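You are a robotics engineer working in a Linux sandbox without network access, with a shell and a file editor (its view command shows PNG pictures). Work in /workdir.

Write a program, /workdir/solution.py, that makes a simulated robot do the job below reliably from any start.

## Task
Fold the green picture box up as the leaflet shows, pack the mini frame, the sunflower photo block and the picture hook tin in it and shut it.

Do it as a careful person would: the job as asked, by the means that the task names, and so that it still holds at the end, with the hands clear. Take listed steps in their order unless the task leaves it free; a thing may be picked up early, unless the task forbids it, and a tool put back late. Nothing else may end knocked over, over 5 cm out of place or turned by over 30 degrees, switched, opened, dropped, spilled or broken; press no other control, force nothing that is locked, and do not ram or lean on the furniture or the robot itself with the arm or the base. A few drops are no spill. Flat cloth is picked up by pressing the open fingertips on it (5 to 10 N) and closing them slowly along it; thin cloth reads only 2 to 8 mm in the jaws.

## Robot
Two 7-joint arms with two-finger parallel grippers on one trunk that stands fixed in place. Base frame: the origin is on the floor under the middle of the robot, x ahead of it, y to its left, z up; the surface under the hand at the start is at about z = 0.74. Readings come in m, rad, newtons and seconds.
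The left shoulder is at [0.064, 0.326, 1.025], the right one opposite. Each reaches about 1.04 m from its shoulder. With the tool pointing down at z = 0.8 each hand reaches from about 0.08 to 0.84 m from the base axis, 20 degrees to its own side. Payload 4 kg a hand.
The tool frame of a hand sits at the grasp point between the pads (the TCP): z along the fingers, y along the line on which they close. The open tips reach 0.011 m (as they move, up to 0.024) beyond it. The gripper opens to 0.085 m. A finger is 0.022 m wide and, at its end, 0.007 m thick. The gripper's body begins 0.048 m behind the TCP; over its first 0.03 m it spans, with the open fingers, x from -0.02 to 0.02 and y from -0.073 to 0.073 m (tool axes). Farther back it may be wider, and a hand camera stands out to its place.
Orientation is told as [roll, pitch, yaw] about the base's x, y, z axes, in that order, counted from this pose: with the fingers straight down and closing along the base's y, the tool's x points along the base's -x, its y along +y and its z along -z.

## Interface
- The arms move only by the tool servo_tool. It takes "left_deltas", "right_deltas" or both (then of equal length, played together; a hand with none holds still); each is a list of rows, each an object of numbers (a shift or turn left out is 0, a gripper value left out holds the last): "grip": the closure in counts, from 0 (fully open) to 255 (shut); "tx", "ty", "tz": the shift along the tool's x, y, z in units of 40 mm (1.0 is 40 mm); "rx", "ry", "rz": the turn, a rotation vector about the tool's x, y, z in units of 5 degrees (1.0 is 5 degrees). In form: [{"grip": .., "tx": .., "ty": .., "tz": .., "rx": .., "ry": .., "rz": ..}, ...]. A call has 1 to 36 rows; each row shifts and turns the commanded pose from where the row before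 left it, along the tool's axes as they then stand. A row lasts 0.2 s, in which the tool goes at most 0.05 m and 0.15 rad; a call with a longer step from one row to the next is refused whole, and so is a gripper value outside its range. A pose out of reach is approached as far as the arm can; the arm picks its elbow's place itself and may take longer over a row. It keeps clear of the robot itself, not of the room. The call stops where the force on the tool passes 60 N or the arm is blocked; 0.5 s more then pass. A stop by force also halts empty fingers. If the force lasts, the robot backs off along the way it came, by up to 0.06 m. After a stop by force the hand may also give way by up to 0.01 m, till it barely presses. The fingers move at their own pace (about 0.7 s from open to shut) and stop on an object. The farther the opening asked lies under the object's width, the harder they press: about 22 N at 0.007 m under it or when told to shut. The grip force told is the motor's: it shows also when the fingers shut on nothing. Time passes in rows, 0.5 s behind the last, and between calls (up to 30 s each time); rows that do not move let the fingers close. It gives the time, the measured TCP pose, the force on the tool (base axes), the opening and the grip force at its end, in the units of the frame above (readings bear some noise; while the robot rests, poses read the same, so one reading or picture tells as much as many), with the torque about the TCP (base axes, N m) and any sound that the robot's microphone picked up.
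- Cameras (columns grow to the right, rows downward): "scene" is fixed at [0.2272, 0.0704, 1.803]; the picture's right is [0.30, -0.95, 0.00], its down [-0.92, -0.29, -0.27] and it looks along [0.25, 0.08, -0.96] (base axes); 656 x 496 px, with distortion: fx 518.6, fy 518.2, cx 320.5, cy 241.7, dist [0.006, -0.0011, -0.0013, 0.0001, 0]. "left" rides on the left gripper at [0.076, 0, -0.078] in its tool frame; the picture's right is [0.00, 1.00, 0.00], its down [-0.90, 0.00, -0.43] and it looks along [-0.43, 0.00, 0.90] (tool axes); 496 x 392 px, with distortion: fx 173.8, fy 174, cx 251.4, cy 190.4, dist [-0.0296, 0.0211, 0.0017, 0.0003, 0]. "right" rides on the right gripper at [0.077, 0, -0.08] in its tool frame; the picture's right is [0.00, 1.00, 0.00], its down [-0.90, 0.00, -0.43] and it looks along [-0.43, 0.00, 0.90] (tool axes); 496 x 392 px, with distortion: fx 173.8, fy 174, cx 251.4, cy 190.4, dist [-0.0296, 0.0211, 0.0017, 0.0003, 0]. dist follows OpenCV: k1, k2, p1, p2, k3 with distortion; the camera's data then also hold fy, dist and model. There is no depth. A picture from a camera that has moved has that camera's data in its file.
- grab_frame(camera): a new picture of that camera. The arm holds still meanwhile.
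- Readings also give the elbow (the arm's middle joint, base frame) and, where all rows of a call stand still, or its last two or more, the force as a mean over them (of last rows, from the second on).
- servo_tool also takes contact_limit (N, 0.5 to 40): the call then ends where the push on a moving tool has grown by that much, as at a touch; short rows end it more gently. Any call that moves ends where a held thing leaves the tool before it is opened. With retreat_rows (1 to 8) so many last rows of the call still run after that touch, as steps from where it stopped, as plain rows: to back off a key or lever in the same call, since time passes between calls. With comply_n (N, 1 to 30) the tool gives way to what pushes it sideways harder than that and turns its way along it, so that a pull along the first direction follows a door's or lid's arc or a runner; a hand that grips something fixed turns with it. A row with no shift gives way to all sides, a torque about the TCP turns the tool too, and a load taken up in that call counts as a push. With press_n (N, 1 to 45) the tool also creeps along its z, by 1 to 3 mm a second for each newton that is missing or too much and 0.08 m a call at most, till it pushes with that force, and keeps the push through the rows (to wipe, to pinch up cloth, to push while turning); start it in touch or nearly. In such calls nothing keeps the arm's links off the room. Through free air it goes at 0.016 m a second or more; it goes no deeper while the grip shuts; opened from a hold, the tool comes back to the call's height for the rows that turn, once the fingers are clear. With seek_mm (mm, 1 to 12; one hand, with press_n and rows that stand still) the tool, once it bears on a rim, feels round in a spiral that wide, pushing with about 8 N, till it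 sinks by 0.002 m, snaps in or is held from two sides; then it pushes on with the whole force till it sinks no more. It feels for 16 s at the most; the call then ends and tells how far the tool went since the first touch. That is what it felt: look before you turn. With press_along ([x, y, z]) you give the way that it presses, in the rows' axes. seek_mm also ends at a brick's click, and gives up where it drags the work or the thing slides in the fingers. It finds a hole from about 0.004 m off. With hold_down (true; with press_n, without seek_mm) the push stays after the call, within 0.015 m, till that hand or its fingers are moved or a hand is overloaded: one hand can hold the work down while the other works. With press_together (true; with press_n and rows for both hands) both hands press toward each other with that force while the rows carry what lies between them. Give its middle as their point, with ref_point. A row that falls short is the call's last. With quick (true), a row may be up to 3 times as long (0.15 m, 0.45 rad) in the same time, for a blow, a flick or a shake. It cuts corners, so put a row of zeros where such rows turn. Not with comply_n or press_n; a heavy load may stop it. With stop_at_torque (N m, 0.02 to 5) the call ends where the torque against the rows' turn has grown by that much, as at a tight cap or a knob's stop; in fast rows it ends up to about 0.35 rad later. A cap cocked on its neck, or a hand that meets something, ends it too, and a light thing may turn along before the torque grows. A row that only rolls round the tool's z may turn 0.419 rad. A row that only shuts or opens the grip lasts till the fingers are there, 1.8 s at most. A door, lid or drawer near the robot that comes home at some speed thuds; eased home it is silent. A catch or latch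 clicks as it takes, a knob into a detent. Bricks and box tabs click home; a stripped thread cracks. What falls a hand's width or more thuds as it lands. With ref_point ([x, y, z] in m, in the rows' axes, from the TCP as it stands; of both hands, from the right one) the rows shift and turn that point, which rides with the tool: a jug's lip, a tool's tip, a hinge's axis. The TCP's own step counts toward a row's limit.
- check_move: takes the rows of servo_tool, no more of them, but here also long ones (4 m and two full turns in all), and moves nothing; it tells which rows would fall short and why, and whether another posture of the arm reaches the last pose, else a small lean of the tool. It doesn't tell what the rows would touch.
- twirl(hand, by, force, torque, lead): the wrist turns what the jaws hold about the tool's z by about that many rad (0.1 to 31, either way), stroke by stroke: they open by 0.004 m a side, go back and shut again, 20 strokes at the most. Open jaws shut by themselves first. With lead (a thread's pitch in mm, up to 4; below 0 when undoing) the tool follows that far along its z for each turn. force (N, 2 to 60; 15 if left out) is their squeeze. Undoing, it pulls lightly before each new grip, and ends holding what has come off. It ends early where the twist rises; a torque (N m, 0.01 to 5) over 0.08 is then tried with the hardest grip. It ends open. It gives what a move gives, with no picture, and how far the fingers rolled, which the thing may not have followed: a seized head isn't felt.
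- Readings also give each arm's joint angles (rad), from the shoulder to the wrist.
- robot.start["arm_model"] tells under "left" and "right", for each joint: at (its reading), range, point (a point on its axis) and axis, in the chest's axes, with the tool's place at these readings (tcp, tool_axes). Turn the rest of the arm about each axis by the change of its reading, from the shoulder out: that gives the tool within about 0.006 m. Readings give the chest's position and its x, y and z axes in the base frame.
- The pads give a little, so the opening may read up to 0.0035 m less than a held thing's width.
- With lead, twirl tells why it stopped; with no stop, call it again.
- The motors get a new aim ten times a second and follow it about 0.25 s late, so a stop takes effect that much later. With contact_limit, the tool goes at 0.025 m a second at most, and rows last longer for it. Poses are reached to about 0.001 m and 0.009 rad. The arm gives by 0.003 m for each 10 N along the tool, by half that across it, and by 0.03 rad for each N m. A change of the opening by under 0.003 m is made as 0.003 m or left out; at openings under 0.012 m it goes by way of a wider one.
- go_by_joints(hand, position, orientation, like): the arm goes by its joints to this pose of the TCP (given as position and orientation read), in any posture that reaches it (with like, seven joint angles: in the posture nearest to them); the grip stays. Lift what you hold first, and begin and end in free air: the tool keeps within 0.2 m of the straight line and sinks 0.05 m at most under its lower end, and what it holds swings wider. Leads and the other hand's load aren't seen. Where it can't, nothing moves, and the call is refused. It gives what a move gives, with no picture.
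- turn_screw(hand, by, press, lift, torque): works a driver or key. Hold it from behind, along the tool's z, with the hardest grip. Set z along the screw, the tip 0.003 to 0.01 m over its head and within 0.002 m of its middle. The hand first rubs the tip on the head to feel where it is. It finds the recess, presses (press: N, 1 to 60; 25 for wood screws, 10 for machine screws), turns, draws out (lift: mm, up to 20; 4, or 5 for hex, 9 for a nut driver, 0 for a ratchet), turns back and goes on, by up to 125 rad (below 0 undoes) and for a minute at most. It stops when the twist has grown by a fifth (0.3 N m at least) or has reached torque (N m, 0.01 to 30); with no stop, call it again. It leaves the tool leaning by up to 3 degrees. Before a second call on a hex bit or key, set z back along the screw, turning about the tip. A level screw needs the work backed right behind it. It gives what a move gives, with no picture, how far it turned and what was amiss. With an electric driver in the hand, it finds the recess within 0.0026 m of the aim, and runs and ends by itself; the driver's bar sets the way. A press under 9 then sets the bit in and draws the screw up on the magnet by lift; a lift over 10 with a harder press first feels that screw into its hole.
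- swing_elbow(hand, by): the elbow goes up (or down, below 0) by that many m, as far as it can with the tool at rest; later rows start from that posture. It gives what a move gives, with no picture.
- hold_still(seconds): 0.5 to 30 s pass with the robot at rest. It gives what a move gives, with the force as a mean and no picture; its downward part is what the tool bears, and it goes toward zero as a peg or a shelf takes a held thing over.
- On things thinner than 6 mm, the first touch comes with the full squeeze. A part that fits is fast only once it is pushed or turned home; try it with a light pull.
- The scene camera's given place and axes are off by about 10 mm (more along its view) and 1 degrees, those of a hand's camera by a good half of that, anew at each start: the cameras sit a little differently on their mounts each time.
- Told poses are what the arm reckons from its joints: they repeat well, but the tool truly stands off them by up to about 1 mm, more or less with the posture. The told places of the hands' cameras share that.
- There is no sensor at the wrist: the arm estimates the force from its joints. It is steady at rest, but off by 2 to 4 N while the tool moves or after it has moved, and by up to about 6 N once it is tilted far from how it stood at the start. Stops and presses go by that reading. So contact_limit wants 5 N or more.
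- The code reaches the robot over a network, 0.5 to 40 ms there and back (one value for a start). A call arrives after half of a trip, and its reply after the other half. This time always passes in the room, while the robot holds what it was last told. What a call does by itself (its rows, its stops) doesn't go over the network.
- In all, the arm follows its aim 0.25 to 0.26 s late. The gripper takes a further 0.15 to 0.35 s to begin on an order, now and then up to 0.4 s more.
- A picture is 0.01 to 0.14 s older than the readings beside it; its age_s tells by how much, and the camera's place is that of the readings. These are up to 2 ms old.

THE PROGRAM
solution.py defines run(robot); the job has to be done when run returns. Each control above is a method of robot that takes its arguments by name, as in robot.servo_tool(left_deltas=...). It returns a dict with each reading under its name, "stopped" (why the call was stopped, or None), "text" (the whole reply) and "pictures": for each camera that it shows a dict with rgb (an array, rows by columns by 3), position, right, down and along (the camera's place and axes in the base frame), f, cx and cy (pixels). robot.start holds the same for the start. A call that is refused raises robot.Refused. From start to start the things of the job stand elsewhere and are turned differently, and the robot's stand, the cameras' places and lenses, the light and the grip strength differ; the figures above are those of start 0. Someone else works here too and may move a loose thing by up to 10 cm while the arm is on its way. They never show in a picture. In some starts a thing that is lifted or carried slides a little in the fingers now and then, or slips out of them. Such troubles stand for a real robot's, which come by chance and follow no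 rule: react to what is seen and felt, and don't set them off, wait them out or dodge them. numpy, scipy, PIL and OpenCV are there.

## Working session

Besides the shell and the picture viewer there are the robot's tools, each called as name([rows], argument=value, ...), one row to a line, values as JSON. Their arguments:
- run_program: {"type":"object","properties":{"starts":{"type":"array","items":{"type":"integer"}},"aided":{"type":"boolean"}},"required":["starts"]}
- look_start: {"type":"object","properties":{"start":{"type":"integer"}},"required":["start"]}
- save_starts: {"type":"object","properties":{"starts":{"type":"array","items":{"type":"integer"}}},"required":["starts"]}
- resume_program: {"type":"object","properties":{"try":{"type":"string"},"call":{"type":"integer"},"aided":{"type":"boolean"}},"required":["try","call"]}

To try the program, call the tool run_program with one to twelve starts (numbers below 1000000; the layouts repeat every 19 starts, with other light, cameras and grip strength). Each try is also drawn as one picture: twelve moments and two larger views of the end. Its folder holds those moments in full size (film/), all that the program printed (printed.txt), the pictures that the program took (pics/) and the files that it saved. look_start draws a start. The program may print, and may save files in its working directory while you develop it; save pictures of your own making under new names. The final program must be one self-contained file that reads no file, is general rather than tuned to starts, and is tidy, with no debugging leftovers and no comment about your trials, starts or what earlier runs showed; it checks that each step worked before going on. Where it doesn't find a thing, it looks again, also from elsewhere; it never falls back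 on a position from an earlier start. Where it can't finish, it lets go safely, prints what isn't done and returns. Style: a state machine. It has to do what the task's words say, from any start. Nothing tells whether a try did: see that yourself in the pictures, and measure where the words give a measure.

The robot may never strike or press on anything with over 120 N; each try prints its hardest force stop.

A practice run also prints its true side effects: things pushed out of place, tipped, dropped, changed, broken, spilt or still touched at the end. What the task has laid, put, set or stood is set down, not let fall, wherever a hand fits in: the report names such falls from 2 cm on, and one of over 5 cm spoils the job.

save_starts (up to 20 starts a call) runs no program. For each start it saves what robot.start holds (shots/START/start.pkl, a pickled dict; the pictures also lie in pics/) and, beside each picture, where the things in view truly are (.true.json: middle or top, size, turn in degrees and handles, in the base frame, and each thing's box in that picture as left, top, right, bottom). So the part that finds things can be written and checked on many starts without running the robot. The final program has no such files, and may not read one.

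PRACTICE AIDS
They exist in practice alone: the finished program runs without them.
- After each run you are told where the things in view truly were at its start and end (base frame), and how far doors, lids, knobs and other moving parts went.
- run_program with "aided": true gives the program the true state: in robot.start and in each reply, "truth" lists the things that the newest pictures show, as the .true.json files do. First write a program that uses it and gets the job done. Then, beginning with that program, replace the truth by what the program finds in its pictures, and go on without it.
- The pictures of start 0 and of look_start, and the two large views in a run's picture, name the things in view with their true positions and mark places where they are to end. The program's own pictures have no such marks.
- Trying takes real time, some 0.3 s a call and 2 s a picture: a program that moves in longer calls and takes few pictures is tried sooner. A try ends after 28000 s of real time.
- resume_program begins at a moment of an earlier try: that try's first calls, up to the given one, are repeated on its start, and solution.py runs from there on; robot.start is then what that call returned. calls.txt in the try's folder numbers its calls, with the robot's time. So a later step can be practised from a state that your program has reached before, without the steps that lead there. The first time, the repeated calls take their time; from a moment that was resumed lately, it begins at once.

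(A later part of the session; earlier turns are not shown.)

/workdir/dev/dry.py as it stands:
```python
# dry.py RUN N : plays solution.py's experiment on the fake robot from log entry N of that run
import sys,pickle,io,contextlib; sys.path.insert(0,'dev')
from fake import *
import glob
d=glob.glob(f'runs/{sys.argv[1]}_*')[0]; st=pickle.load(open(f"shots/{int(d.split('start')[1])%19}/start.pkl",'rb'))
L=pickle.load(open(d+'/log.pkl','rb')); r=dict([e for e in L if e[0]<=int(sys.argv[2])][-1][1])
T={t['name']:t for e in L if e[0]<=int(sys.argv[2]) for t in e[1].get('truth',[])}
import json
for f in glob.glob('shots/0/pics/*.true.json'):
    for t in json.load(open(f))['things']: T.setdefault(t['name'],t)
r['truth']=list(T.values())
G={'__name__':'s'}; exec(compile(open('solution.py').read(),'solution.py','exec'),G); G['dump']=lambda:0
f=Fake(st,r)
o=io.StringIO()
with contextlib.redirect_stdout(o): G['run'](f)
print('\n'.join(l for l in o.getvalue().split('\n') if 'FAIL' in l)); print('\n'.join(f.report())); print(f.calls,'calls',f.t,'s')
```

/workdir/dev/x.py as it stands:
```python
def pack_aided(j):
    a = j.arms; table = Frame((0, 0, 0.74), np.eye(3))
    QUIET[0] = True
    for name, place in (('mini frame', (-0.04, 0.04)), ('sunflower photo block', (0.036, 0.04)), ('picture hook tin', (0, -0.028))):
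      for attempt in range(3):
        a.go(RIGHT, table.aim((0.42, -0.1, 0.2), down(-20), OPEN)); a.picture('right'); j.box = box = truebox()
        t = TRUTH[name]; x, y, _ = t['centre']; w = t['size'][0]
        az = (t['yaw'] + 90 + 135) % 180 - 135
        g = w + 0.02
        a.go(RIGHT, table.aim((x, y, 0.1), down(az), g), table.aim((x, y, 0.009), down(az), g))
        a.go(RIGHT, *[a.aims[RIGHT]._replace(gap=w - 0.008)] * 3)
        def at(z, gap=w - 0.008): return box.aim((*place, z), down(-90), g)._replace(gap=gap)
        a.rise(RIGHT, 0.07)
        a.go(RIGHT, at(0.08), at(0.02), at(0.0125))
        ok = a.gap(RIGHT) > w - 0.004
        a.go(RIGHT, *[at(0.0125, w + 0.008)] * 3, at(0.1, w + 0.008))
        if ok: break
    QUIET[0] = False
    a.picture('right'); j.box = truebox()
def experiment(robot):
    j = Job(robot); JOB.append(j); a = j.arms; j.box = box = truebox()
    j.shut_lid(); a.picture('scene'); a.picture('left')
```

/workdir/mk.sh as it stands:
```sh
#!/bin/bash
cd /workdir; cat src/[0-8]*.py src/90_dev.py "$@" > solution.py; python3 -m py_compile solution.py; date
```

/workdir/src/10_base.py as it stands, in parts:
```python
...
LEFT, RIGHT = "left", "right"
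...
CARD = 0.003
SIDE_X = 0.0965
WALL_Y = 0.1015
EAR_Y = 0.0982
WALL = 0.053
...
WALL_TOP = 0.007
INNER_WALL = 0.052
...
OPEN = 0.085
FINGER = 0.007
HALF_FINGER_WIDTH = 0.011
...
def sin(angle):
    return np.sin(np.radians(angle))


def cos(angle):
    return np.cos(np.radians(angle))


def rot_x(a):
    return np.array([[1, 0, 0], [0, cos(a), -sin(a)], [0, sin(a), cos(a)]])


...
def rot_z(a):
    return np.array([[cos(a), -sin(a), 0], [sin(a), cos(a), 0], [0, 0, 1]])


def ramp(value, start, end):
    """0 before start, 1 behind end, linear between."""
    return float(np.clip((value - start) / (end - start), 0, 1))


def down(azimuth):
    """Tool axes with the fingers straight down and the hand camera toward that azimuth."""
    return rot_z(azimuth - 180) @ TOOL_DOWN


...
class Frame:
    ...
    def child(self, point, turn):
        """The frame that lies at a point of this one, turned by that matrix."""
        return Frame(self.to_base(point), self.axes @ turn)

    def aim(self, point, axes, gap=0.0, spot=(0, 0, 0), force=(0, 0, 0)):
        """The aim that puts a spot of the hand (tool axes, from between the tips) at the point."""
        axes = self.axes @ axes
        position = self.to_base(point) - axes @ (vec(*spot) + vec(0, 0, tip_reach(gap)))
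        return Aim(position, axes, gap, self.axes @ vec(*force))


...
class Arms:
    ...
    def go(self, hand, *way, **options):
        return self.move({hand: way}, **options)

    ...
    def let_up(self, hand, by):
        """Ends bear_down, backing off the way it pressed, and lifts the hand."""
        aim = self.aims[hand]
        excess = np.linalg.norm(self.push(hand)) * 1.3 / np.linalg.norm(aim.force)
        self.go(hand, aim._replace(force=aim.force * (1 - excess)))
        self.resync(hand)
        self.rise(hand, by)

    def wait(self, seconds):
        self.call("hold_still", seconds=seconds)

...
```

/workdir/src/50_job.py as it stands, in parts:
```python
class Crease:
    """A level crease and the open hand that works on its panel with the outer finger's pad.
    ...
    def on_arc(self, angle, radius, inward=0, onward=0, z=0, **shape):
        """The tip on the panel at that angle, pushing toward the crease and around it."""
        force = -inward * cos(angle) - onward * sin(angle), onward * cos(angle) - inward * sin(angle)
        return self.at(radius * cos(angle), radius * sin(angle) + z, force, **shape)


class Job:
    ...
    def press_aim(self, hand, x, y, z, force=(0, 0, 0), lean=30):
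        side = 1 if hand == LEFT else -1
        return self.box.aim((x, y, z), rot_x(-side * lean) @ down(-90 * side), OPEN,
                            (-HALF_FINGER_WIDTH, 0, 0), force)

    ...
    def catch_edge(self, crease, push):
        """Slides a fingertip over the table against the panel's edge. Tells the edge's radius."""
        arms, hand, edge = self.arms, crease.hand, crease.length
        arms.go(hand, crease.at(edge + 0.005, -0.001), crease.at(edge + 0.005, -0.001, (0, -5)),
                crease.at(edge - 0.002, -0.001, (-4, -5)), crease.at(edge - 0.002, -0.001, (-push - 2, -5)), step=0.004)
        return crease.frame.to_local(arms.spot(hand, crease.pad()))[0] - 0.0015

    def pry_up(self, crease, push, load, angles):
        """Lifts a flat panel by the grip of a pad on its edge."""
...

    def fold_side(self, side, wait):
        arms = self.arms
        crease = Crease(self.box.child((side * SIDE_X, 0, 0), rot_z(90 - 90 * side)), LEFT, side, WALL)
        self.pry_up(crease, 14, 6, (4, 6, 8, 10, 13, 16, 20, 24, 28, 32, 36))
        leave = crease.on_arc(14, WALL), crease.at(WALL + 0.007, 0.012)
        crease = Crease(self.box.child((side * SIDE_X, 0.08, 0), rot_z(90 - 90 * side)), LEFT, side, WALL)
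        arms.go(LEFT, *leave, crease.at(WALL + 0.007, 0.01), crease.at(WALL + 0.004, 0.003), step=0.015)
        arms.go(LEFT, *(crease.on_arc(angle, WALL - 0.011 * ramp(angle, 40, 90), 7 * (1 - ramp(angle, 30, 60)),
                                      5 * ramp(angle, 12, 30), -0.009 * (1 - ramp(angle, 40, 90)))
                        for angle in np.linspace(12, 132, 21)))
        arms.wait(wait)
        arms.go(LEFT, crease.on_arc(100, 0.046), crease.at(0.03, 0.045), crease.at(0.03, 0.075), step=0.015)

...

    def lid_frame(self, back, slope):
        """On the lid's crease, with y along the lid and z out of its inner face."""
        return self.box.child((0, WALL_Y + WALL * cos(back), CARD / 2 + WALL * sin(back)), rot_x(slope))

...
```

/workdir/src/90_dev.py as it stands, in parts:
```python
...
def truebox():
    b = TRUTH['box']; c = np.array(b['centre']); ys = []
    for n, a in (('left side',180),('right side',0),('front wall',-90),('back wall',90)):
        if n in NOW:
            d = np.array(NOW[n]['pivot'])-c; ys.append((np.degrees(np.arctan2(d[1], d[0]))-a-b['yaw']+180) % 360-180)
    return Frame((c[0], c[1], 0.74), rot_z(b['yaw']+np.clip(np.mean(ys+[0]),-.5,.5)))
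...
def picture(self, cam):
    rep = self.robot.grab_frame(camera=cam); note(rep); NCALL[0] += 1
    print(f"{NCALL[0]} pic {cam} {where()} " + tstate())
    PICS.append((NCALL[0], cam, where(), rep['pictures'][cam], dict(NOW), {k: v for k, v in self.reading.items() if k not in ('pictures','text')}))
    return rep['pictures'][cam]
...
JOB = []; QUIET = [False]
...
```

View /workdir/tmp/a.png

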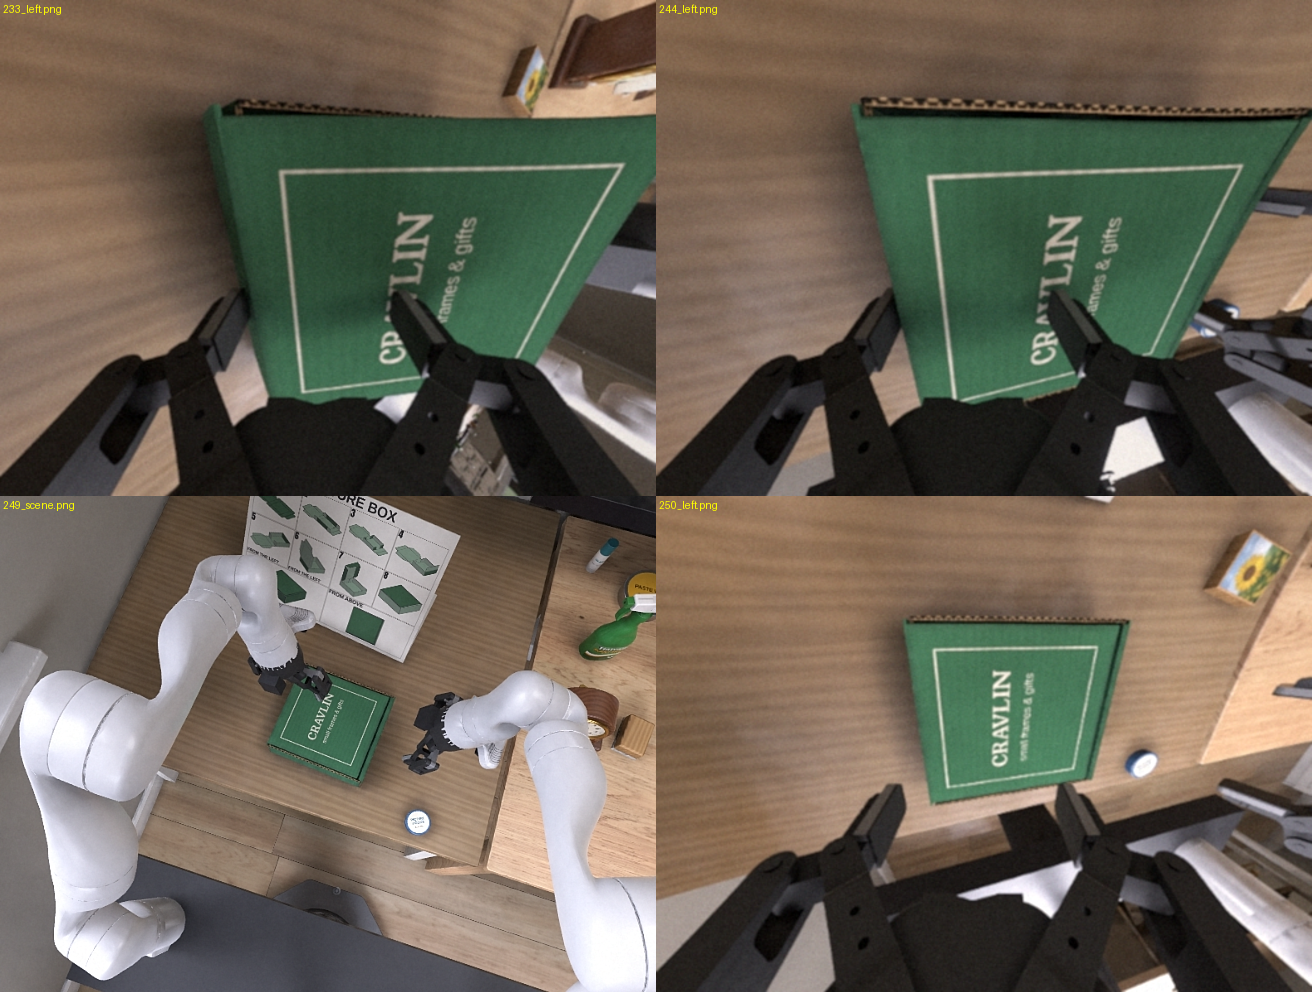

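```bash
cd /workdir && cp src/50_job.py tmp/50_old.py && python3 - <<'E'
s=open('src/50_job.py').read()
i=s.index("    def fold_side(self"); k=s.index("    def lid_frame(self")
s=s[:i]+'''    def fold_side(self, side):
        arms = self.arms
        crease = Crease(self.box.child((side * SIDE_X, 0, 0), rot_z(90 - 90 * side)), LEFT, side, WALL)
        self.pry_up(crease, 14, 6, (4, 6, 8, 10, 13, 16, 20, 24, 28, 32, 36))
        leave = crease.on_arc(14, WALL), crease.at(WALL + 0.007, 0.012)
        crease = Crease(self.box.child((side * SIDE_X, 0.08, 0), rot_z(90 - 90 * side)), LEFT, side, WALL)
        arms.go(LEFT, *leave, crease.at(WALL + 0.007, 0.01), crease.at(WALL + 0.004, 0.003), step=0.015)
        arms.go(LEFT, *(crease.on_arc(angle, WALL - 0.011 * ramp(angle, 40, 90), 7 * (1 - ramp(angle, 30, 60)),
                                      5 * ramp(angle, 12, 30), -0.009 * (1 - ramp(angle, 40, 90)))
                        for angle in np.linspace(12, 150, 24)))
        arms.wait(8)
        arms.go(LEFT, *(crease.on_arc(angle, 0.044) for angle in (130, 110, 90, 75)), crease.at(0.015, 0.075), step=0.015)

    def fold_ear(self, hand, side):
        arms, end = self.arms, 1 if hand == LEFT else -1

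        def at(angle, z=0.026, radius=0.042):
            off = CARD / 2 + HALF_FINGER_WIDTH * (abs(cos(angle)) + abs(sin(angle)))
            x, y = SIDE_X - radius * sin(angle) + off * cos(angle), EAR_Y + radius * cos(angle) + off * sin(angle)
            return self.box.aim((side * x, end * y, z), rot_x(-end * 12) @ down(end * 90))

        arms.go(hand, at(-15, 0.08), at(-15), *map(at, np.linspace(0, 154, 13)))
        arms.wait(8)
        arms.go(hand, *map(at, (130, 110, 90, 70)), at(70, 0.08))

    def fold_front(self):
        arms = self.arms
        crease = Crease(self.box.child((0, -WALL_Y, 0), rot_z(-90)), RIGHT, 1, WALL + WALL_TOP + INNER_WALL)
        clear = crease.length + 0.005
        arms.go(RIGHT, crease.at(clear, 0.07), crease.at(clear, 0.012))
        radius = self.catch_edge(crease, 7)
        arms.go(RIGHT, *(crease.at(radius, z, (-7, 0)) for z in (0, 0.002, 0.005, 0.01, 0.005)), crease.at(clear, 0.005), step=0.005)
        radius = self.catch_edge(crease, 6)
        arms.go(RIGHT, *(crease.on_arc(a, radius - 0.003 * ramp(a, 5, 25) - 0.004 * ramp(a, 50, 80), 6, 2.5 * ramp(a, 0, 25),
                                       pitch=3 + 17 * ramp(a, 2, 20)) for a in (0, 2, 5, *range(10, 91, 8))))
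        arms.go(RIGHT, crease.on_arc(70, 0.106, pitch=20), crease.on_arc(42, 0.108, pitch=20), crease.at(0.1, 0.115, pitch=20))

    def roll_front(self):
        arms = self.arms

        def rod(y, z, lean, force=(0, 0)):
            return self.box.aim((0, y - WALL_Y, z), rot_x(lean) @ down(0), 0, (0, -FINGER * ramp(z, 0.06, 0.09), 0), (0, *force))

        def jaws(y, z, lean, gap):
            return self.box.aim((0, y - WALL_Y, z), rot_x(lean) @ down(0), gap, (0, gap / 2, 0))

        arms.go(RIGHT, *[rod(-0.11, 0.115, 30)] * 3, rod(-0.11, 0.055, 30),
                *(rod(-0.098 * cos(a) - 0.002, 0.098 * sin(a), 30) for a in range(40, 91, 10)))
        for angles in ((10, 20, 30), (40, 50, 60), (70, 80, 90), (100, 110), (120, 130), (140,)):
            arms.go(RIGHT, *(rod(0.042 * sin(a) - 0.002 + 0.006 * ramp(a, 60, 110), 0.057 + 0.042 * cos(a), 30 - 25 * ramp(a, 40, 130),
                             (5 * cos(a), -5 * sin(a))) for a in angles))
        arms.picture(LEFT)
        arms.wait(3)
        arms.go(RIGHT, rod(0.04, 0.06, 15), rod(0.02, 0.085, 25), rod(-0.02, 0.095, 30), rod(-0.05, 0.1, 30))
        arms.go(RIGHT, *[jaws(-0.07, 0.09, 35, 0.045)] * 3, jaws(-0.07, 0.04, 35, 0.045))
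        arms.go(RIGHT, jaws(-0.003, 0.042, 35, 0.045), step=0.012)
        arms.go(RIGHT, jaws(-0.003, 0.04, 17, 0.045), jaws(-0.003, 0.036, 0, 0.045), jaws(-0.003, 0.026, 0, 0.045), step=0.008)
        arms.go(RIGHT, *[jaws(-0.003, 0.022, 0, 0.033)] * 3)
        arms.go(RIGHT, *[jaws(-0.003, 0.02, 0, 0.022)] * 3)
        for z, lean in ((0.02, 0), (0.02, 10), (0.02, 0), (0.016, 0), (0.012, 0)):
            arms.go(RIGHT, *[jaws(-0.002, z, lean, 0.01)._replace(gap=0.0)] * 3, turn=3, step=0.002)
        arms.picture(LEFT)

'''+s[k:]
open('src/50_job.py','w').write(s)
s=open('dev/x.py').read()
s=s[:s.index('def experiment')]+'''def experiment(robot):
    j = Job(robot); JOB.append(j); a = j.arms; j.box = box = truebox()
    def hold(h, x, y, f):
        QUIET[0] = True
        a.go(h, j.press_aim(h, x, y, 0.1)); j.hold(h, x, y, f); a.picture(h); j.box = truebox()
        QUIET[0] = False
    a.go(LEFT, box.aim((-0.1, 0.15, 0.2), down(-45), OPEN))
    hold(RIGHT, 0.04, -0.03, (-5, 0, -42)); j.fold_side(-1)
    QUIET[0] = True
    a.go(LEFT, box.aim((0, 0.13, 0.1), down(0), OPEN), box.aim((0.1, 0.1, 0.1), down(90), OPEN))
    a.let_up(RIGHT, 0.02)
    hold(RIGHT, -0.018, -0.03, (5, 0, -42)); j.fold_side(1)
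    a.go(LEFT, box.aim((0.12, 0.14, 0.09), down(90), 0))
    j.fold_ear(LEFT, 1); j.fold_ear(LEFT, -1)
    a.let_up(RIGHT, 0.1)
    a.go(RIGHT, box.aim((0, -0.15, 0.12), down(0), 0), box.aim((0.1, -0.15, 0.12), rot_x(12) @ down(-90), 0))
    a.go(LEFT, box.aim((0, 0.13, 0.12), down(0), OPEN))
    hold(LEFT, 0, 0.05, (0, 0, -42))
    j.fold_ear(RIGHT, 1); j.fold_ear(RIGHT, -1)
    j.fold_front(); j.roll_front()
'''
open('dev/x.py','w').write(s)
E
./mk.sh dev/x.py; ls runs/010_start0; cat runs/010_start0/calls.txt | head -4;  python3 dev/dry.py 010 2
```

```text
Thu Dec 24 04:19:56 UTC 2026
calls.txt
film
film.png
log.pkl
pics
pics.pkl
printed.txt
solution.py
1 11.3 s go_by_joints
2 25.3 s go_by_joints
3 27.8 s servo_tool
4 28.9 s servo_tool

catch_edge:350<pry_up:359 l arms0.022
pry_up:360<fold_side:368 l arms0.017
pry_up:363<fold_side:368 l arms0.000
fold_side:371 l arms0.009
roll_front:414 r arms-0.003
roll_front:418 r arms0.005
roll_front:421 r arms0.003
roll_front:422 r arms0.012
roll_front:423 r arms0.017
roll_front:425 r arms0.019
82 calls 209.79999999999998 s
```

```bash
cd /workdir && cat src/10_base.py && cat mk.sh last.sh
```

```text
"""Fold the green picture box, pack the three things in it and shut it."""
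import re
from collections import namedtuple

import cv2
import numpy as np
from scipy.optimize import least_squares
from scipy.spatial.transform import Rotation

LEFT, RIGHT = "left", "right"
HANDS = (LEFT, RIGHT)

# The box's frame lies on the table under the middle of its floor: x runs from the near side
# to the far side, y from the front wall to the back wall. Lengths in m, angles in degrees.
CARD = 0.003
SIDE_X = 0.0965
WALL_Y = 0.1015
EAR_Y = 0.0982
WALL = 0.053
EAR = 0.0585
WALL_TOP = 0.007
INNER_WALL = 0.052
LID = 0.193
WING_X = 0.092
WING = 0.044
FLAP = 0.045

OPEN = 0.085
FINGER = 0.007
HALF_FINGER_WIDTH = 0.011
TOOL_DOWN = np.diag([-1.0, 1.0, -1.0])
JOINT_STIFFNESS = np.array([750.0, 640.0, 800.0, 950.0, 700.0, 700.0, 700.0])
LONGEST_LEAD = 0.031


# ---------------------------------------------------------------- geometry

def vec(*values):
    return np.array(values, float)


def sin(angle):
    return np.sin(np.radians(angle))


def cos(angle):
    return np.cos(np.radians(angle))


def rot_x(a):
    return np.array([[1, 0, 0], [0, cos(a), -sin(a)], [0, sin(a), cos(a)]])


def rot_y(a):
    return np.array([[cos(a), 0, sin(a)], [0, 1, 0], [-sin(a), 0, cos(a)]])


def rot_z(a):
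    return np.array([[cos(a), -sin(a), 0], [sin(a), cos(a), 0], [0, 0, 1]])


def ramp(value, start, end):
    """0 before start, 1 behind end, linear between."""
    return float(np.clip((value - start) / (end - start), 0, 1))


def down(azimuth):
    """Tool axes with the fingers straight down and the hand camera toward that azimuth."""
    return rot_z(azimuth - 180) @ TOOL_DOWN


def tip_reach(gap):
    """How far the fingertips stand beyond the TCP at this opening."""
    return np.sqrt(0.0575 ** 2 - (min(max(gap, 0), OPEN) / 2 - 0.0057) ** 2) - 0.033


# A TCP pose in the base frame, with the opening and the force that the tips are to exert.
Aim = namedtuple("Aim", "position axes gap force")


class Frame:
    """A place and three axes in the base frame."""

    def __init__(self, origin, axes):
        self.origin, self.axes = vec(*origin), axes

    @property
    def yaw(self):
        return np.degrees(np.arctan2(self.axes[1, 0], self.axes[0, 0]))

    def to_base(self, points):
        return self.origin + np.asarray(points, float) @ self.axes.T

    def to_local(self, points):
        return (np.asarray(points, float) - self.origin) @ self.axes

    def child(self, point, turn):
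        """The frame that lies at a point of this one, turned by that matrix."""
        return Frame(self.to_base(point), self.axes @ turn)

    def aim(self, point, axes, gap=0.0, spot=(0, 0, 0), force=(0, 0, 0)):
        """The aim that puts a spot of the hand (tool axes, from between the tips) at the point."""
        axes = self.axes @ axes
        position = self.to_base(point) - axes @ (vec(*spot) + vec(0, 0, tip_reach(gap)))
        return Aim(position, axes, gap, self.axes @ vec(*force))


class StepFailed(Exception):
    """A step did not come out as it should."""


# ---------------------------------------------------------------- arms

class ArmModel:
    """Kinematics of one arm, and how it gives under a load."""

    def __init__(self, model, chest):
        self.zero = np.array(model["at"])
        self.low, self.high = np.array(model["range"]).T
        self.points = np.array(model["point"]) + chest
        axes = np.array(model["axis"])
        self.joint_axes = axes / np.linalg.norm(axes, axis=1, keepdims=True)
        self.tcp = np.array(model["tcp"]) + chest
        self.tool_axes = np.array(model["tool_axes"]).T

    def forward(self, joints):
        """The TCP's position, its axes and its Jacobian."""
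        turn, shift = np.eye(3), np.zeros(3)
        points, axes = [], []
        steps = Rotation.from_rotvec(self.joint_axes * (joints - self.zero)[:, None]).as_matrix()
        for axis, point, step in zip(self.joint_axes, self.points, steps):
            points.append(turn @ point + shift)
            axes.append(turn @ axis)
            shift = shift + turn @ (point - step @ point)
            turn = turn @ step
        tcp = turn @ self.tcp + shift
        jacobian = np.vstack([np.cross(axes, tcp - np.array(points)).T, np.array(axes).T])
        return tcp, turn @ self.tool_axes, jacobian

    def posture(self, aim):
        """Joint angles that reach the aim with the elbow up."""
        reach = aim.position - self.points[0]
        heading = np.arctan2(reach[1], reach[0]) * self.joint_axes[0][2]
        weights = vec(1, 1, 1, 0.3, 0.3, 0.3)
        found = []
        for wrist in (-2.0, 0.0, 2.0):
            joints = vec(heading, 0.5, 0, 1.6, 0, 1.0, wrist)
            for _ in range(40):
                tcp, axes, jacobian = self.forward(joints)
                turn = Rotation.from_matrix(aim.axes @ axes.T).as_rotvec()
                error = weights * np.r_[aim.position - tcp, turn]
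                jacobian = weights[:, None] * jacobian
                jacobian[:, 2] = 0
                step = jacobian.T @ np.linalg.solve(jacobian @ jacobian.T + 1e-4 * np.eye(6), error)
                joints = np.clip(joints + step / max(1, np.abs(step).max() / 0.4), self.low, self.high)
            found.append((np.linalg.norm(error), tuple(joints)))
        return np.array(min(found)[1])

    def compliance(self, joints):
        """The fingertips' shift for each newton on them (a 3 by 3 matrix)."""
        _, axes, jacobian = self.forward(joints)
        at_tips = jacobian[:3] + np.cross(jacobian[3:].T, axes[:, 2] * 0.018).T
        return at_tips / JOINT_STIFFNESS @ at_tips.T


class Arms:
    """Moves the two hands through aims and keeps the newest readings."""

    def __init__(self, robot):
        self.robot = robot
        self.reading = robot.start
        chest = np.array(robot.start["chest position"])
        self.models = {hand: ArmModel(robot.start["arm_model"][hand], chest) for hand in HANDS}
        self.aims, self.commanded = {}, {}
        for hand in HANDS:
            self.resync(hand, self.gap(hand))

    def pose(self, hand):
        axes = Rotation.from_euler("xyz", self.reading[hand + "_orientation"]).as_matrix()
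        return np.array(self.reading[hand + "_position"]), axes @ TOOL_DOWN

    def gap(self, hand):
        return self.reading[hand + "_finger_gap"]

    def joints(self, hand):
        return np.array(self.reading[hand + "_joint angles"])

    def spot(self, hand, spot=(0, 0, 0)):
        """Where a spot of the hand (tool axes, from between the tips) is."""
        position, axes = self.pose(hand)
        return position + axes @ (vec(*spot) + vec(0, 0, tip_reach(self.gap(hand))))

    def push(self, hand):
        """The force that the hand exerts."""
        return -np.array(self.reading[hand + "_force"])

    def resync(self, hand, gap=None):
        """Takes the measured pose as the commanded one, as after a stop."""
        self.commanded[hand] = self.pose(hand)
        gap = self.aims[hand].gap if gap is None else gap
        self.aims[hand] = Aim(*self.commanded[hand], gap, np.zeros(3))

    def call(self, tool, **arguments):
        self.reading = getattr(self.robot, tool)(**arguments)
        return self.reading

    def picture(self, camera):
        return self.robot.grab_frame(camera=camera)["pictures"][camera]

    def _fill_in(self, hand, way, step, turn):
        """The way, cut into aims that lie one row apart."""
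        aims, start = [], self.aims[hand]
        for end in way:
            twist = Rotation.from_matrix(start.axes.T @ end.axes).as_rotvec()
            rows = int(np.ceil(max(np.linalg.norm(end.position - start.position) / step,
                                   np.linalg.norm(twist) / np.radians(turn),
                                   np.linalg.norm(end.force - start.force) / 8.0, 0.5)))
            for part in np.arange(1, rows + 1) / rows:
                aims.append(Aim(start.position + part * (end.position - start.position),
                                start.axes @ Rotation.from_rotvec(part * twist).as_matrix(),
                                end.gap, start.force + part * (end.force - start.force)))
            start = end
        return aims

    def _rows(self, hand, aims):
        give = self.models[hand].compliance(self.joints(hand))
        position, axes = self.commanded[hand]
        rows = []
        for aim in aims:
            lead = give @ aim.force
            goal = aim.position + lead / max(1, np.linalg.norm(lead) / LONGEST_LEAD)
            shift = axes.T @ (goal - position) / 0.04
            turn = Rotation.from_matrix(axes.T @ aim.axes).as_rotvec(degrees=True) / 5
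            grip = np.clip(255 * (1 - aim.gap / OPEN), 0, 255)
            values = map(float, (*shift, *turn, grip))
            rows.append(dict(zip(("tx", "ty", "tz", "rx", "ry", "rz", "grip"), values)))
            position, axes = goal, aim.axes
        return rows, (position, axes)

    def move(self, ways, step=0.035, turn=7.5, **options):
        """Plays each hand's way of aims. Tells whether a contact_limit ended it early."""
        while any(ways.values()):
            paths = {hand: self._fill_in(hand, way, step, turn) for hand, way in ways.items() if way}
            length = min(36, max(map(len, paths.values())))
            arguments, ends = dict(options), {}
            for hand, path in paths.items():
                aims = (path + path[-1:] * length)[:length]
                arguments[hand + "_deltas"], commanded = self._rows(hand, aims)
                ends[hand] = aims[-1], commanded
            reply = self.call("servo_tool", **arguments)
            stopped = reply["stopped"]
            short = [hand for hand in paths if hand + " hand out of reach" in reply["text"]]
            for hand in paths:
                self.aims[hand], self.commanded[hand] = ends[hand]
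                if stopped or hand in short:
                    self.resync(hand)
            if short:
                raise StepFailed(f"the {short[0]} hand does not reach")
            if stopped and "left the tool" in stopped:
                length = int(re.search(r"row (\d+)", stopped).group(1)) - 1
            elif stopped and "contact_limit" in options:
                return True
            elif stopped:
                raise StepFailed(stopped)
            ways = {hand: path[length:] for hand, path in paths.items()}
        return False

    def go(self, hand, *way, **options):
        return self.move({hand: way}, **options)

    def rise(self, hand, by, **options):
        aim = self.aims[hand]
        self.go(hand, aim._replace(force=np.zeros(3)),
                aim._replace(position=aim.position + vec(0, 0, by), force=np.zeros(3)), **options)

    def bear_down(self, hand, aim):
        """Comes down on the aim, builds up its force and keeps it."""
        idle = self.push(hand)
        part = aim.force * min(1, 20 / np.linalg.norm(aim.force))
        self.go(hand, aim._replace(force=np.zeros(3)), aim._replace(force=part), step=0.005)
        part = part + np.clip(part - (self.push(hand) - idle), -6, 6)
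        lead = self.models[hand].compliance(self.joints(hand)) @ part
        along = lead / np.linalg.norm(lead)
        self.go(hand, aim._replace(force=part))
        self.go(hand, *[self.aims[hand]] * 3, press_n=min(float(aim.force @ along), 45.0),
                hold_down=True, press_along=(aim.axes.T @ along).tolist())

    def let_up(self, hand, by):
        """Ends bear_down, backing off the way it pressed, and lifts the hand."""
        aim = self.aims[hand]
        excess = np.linalg.norm(self.push(hand)) * 1.3 / np.linalg.norm(aim.force)
        self.go(hand, aim._replace(force=aim.force * (1 - excess)))
        self.resync(hand)
        self.rise(hand, by)

    def wait(self, seconds):
        self.call("hold_still", seconds=seconds)

    def go_by_joints(self, hand, aim):
        """Goes to the aim and ends with the elbow up."""
        orientation = Rotation.from_matrix(aim.axes @ TOOL_DOWN.T).as_euler("xyz")
        reply = self.call("go_by_joints", hand=hand, position=aim.position.tolist(),
                          orientation=orientation.tolist(),
                          like=self.models[hand].posture(aim).tolist())
        self.resync(hand)
        if reply["stopped"]:
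            raise StepFailed(reply["stopped"])

#!/bin/bash
cd /workdir; cat src/[0-8]*.py src/90_dev.py "$@" > solution.py; python3 -m py_compile solution.py; date
#!/bin/bash
cd /workdir; date; d=$(ls -d runs/* | tail -1); echo $d; cat $d/printed.txt
```

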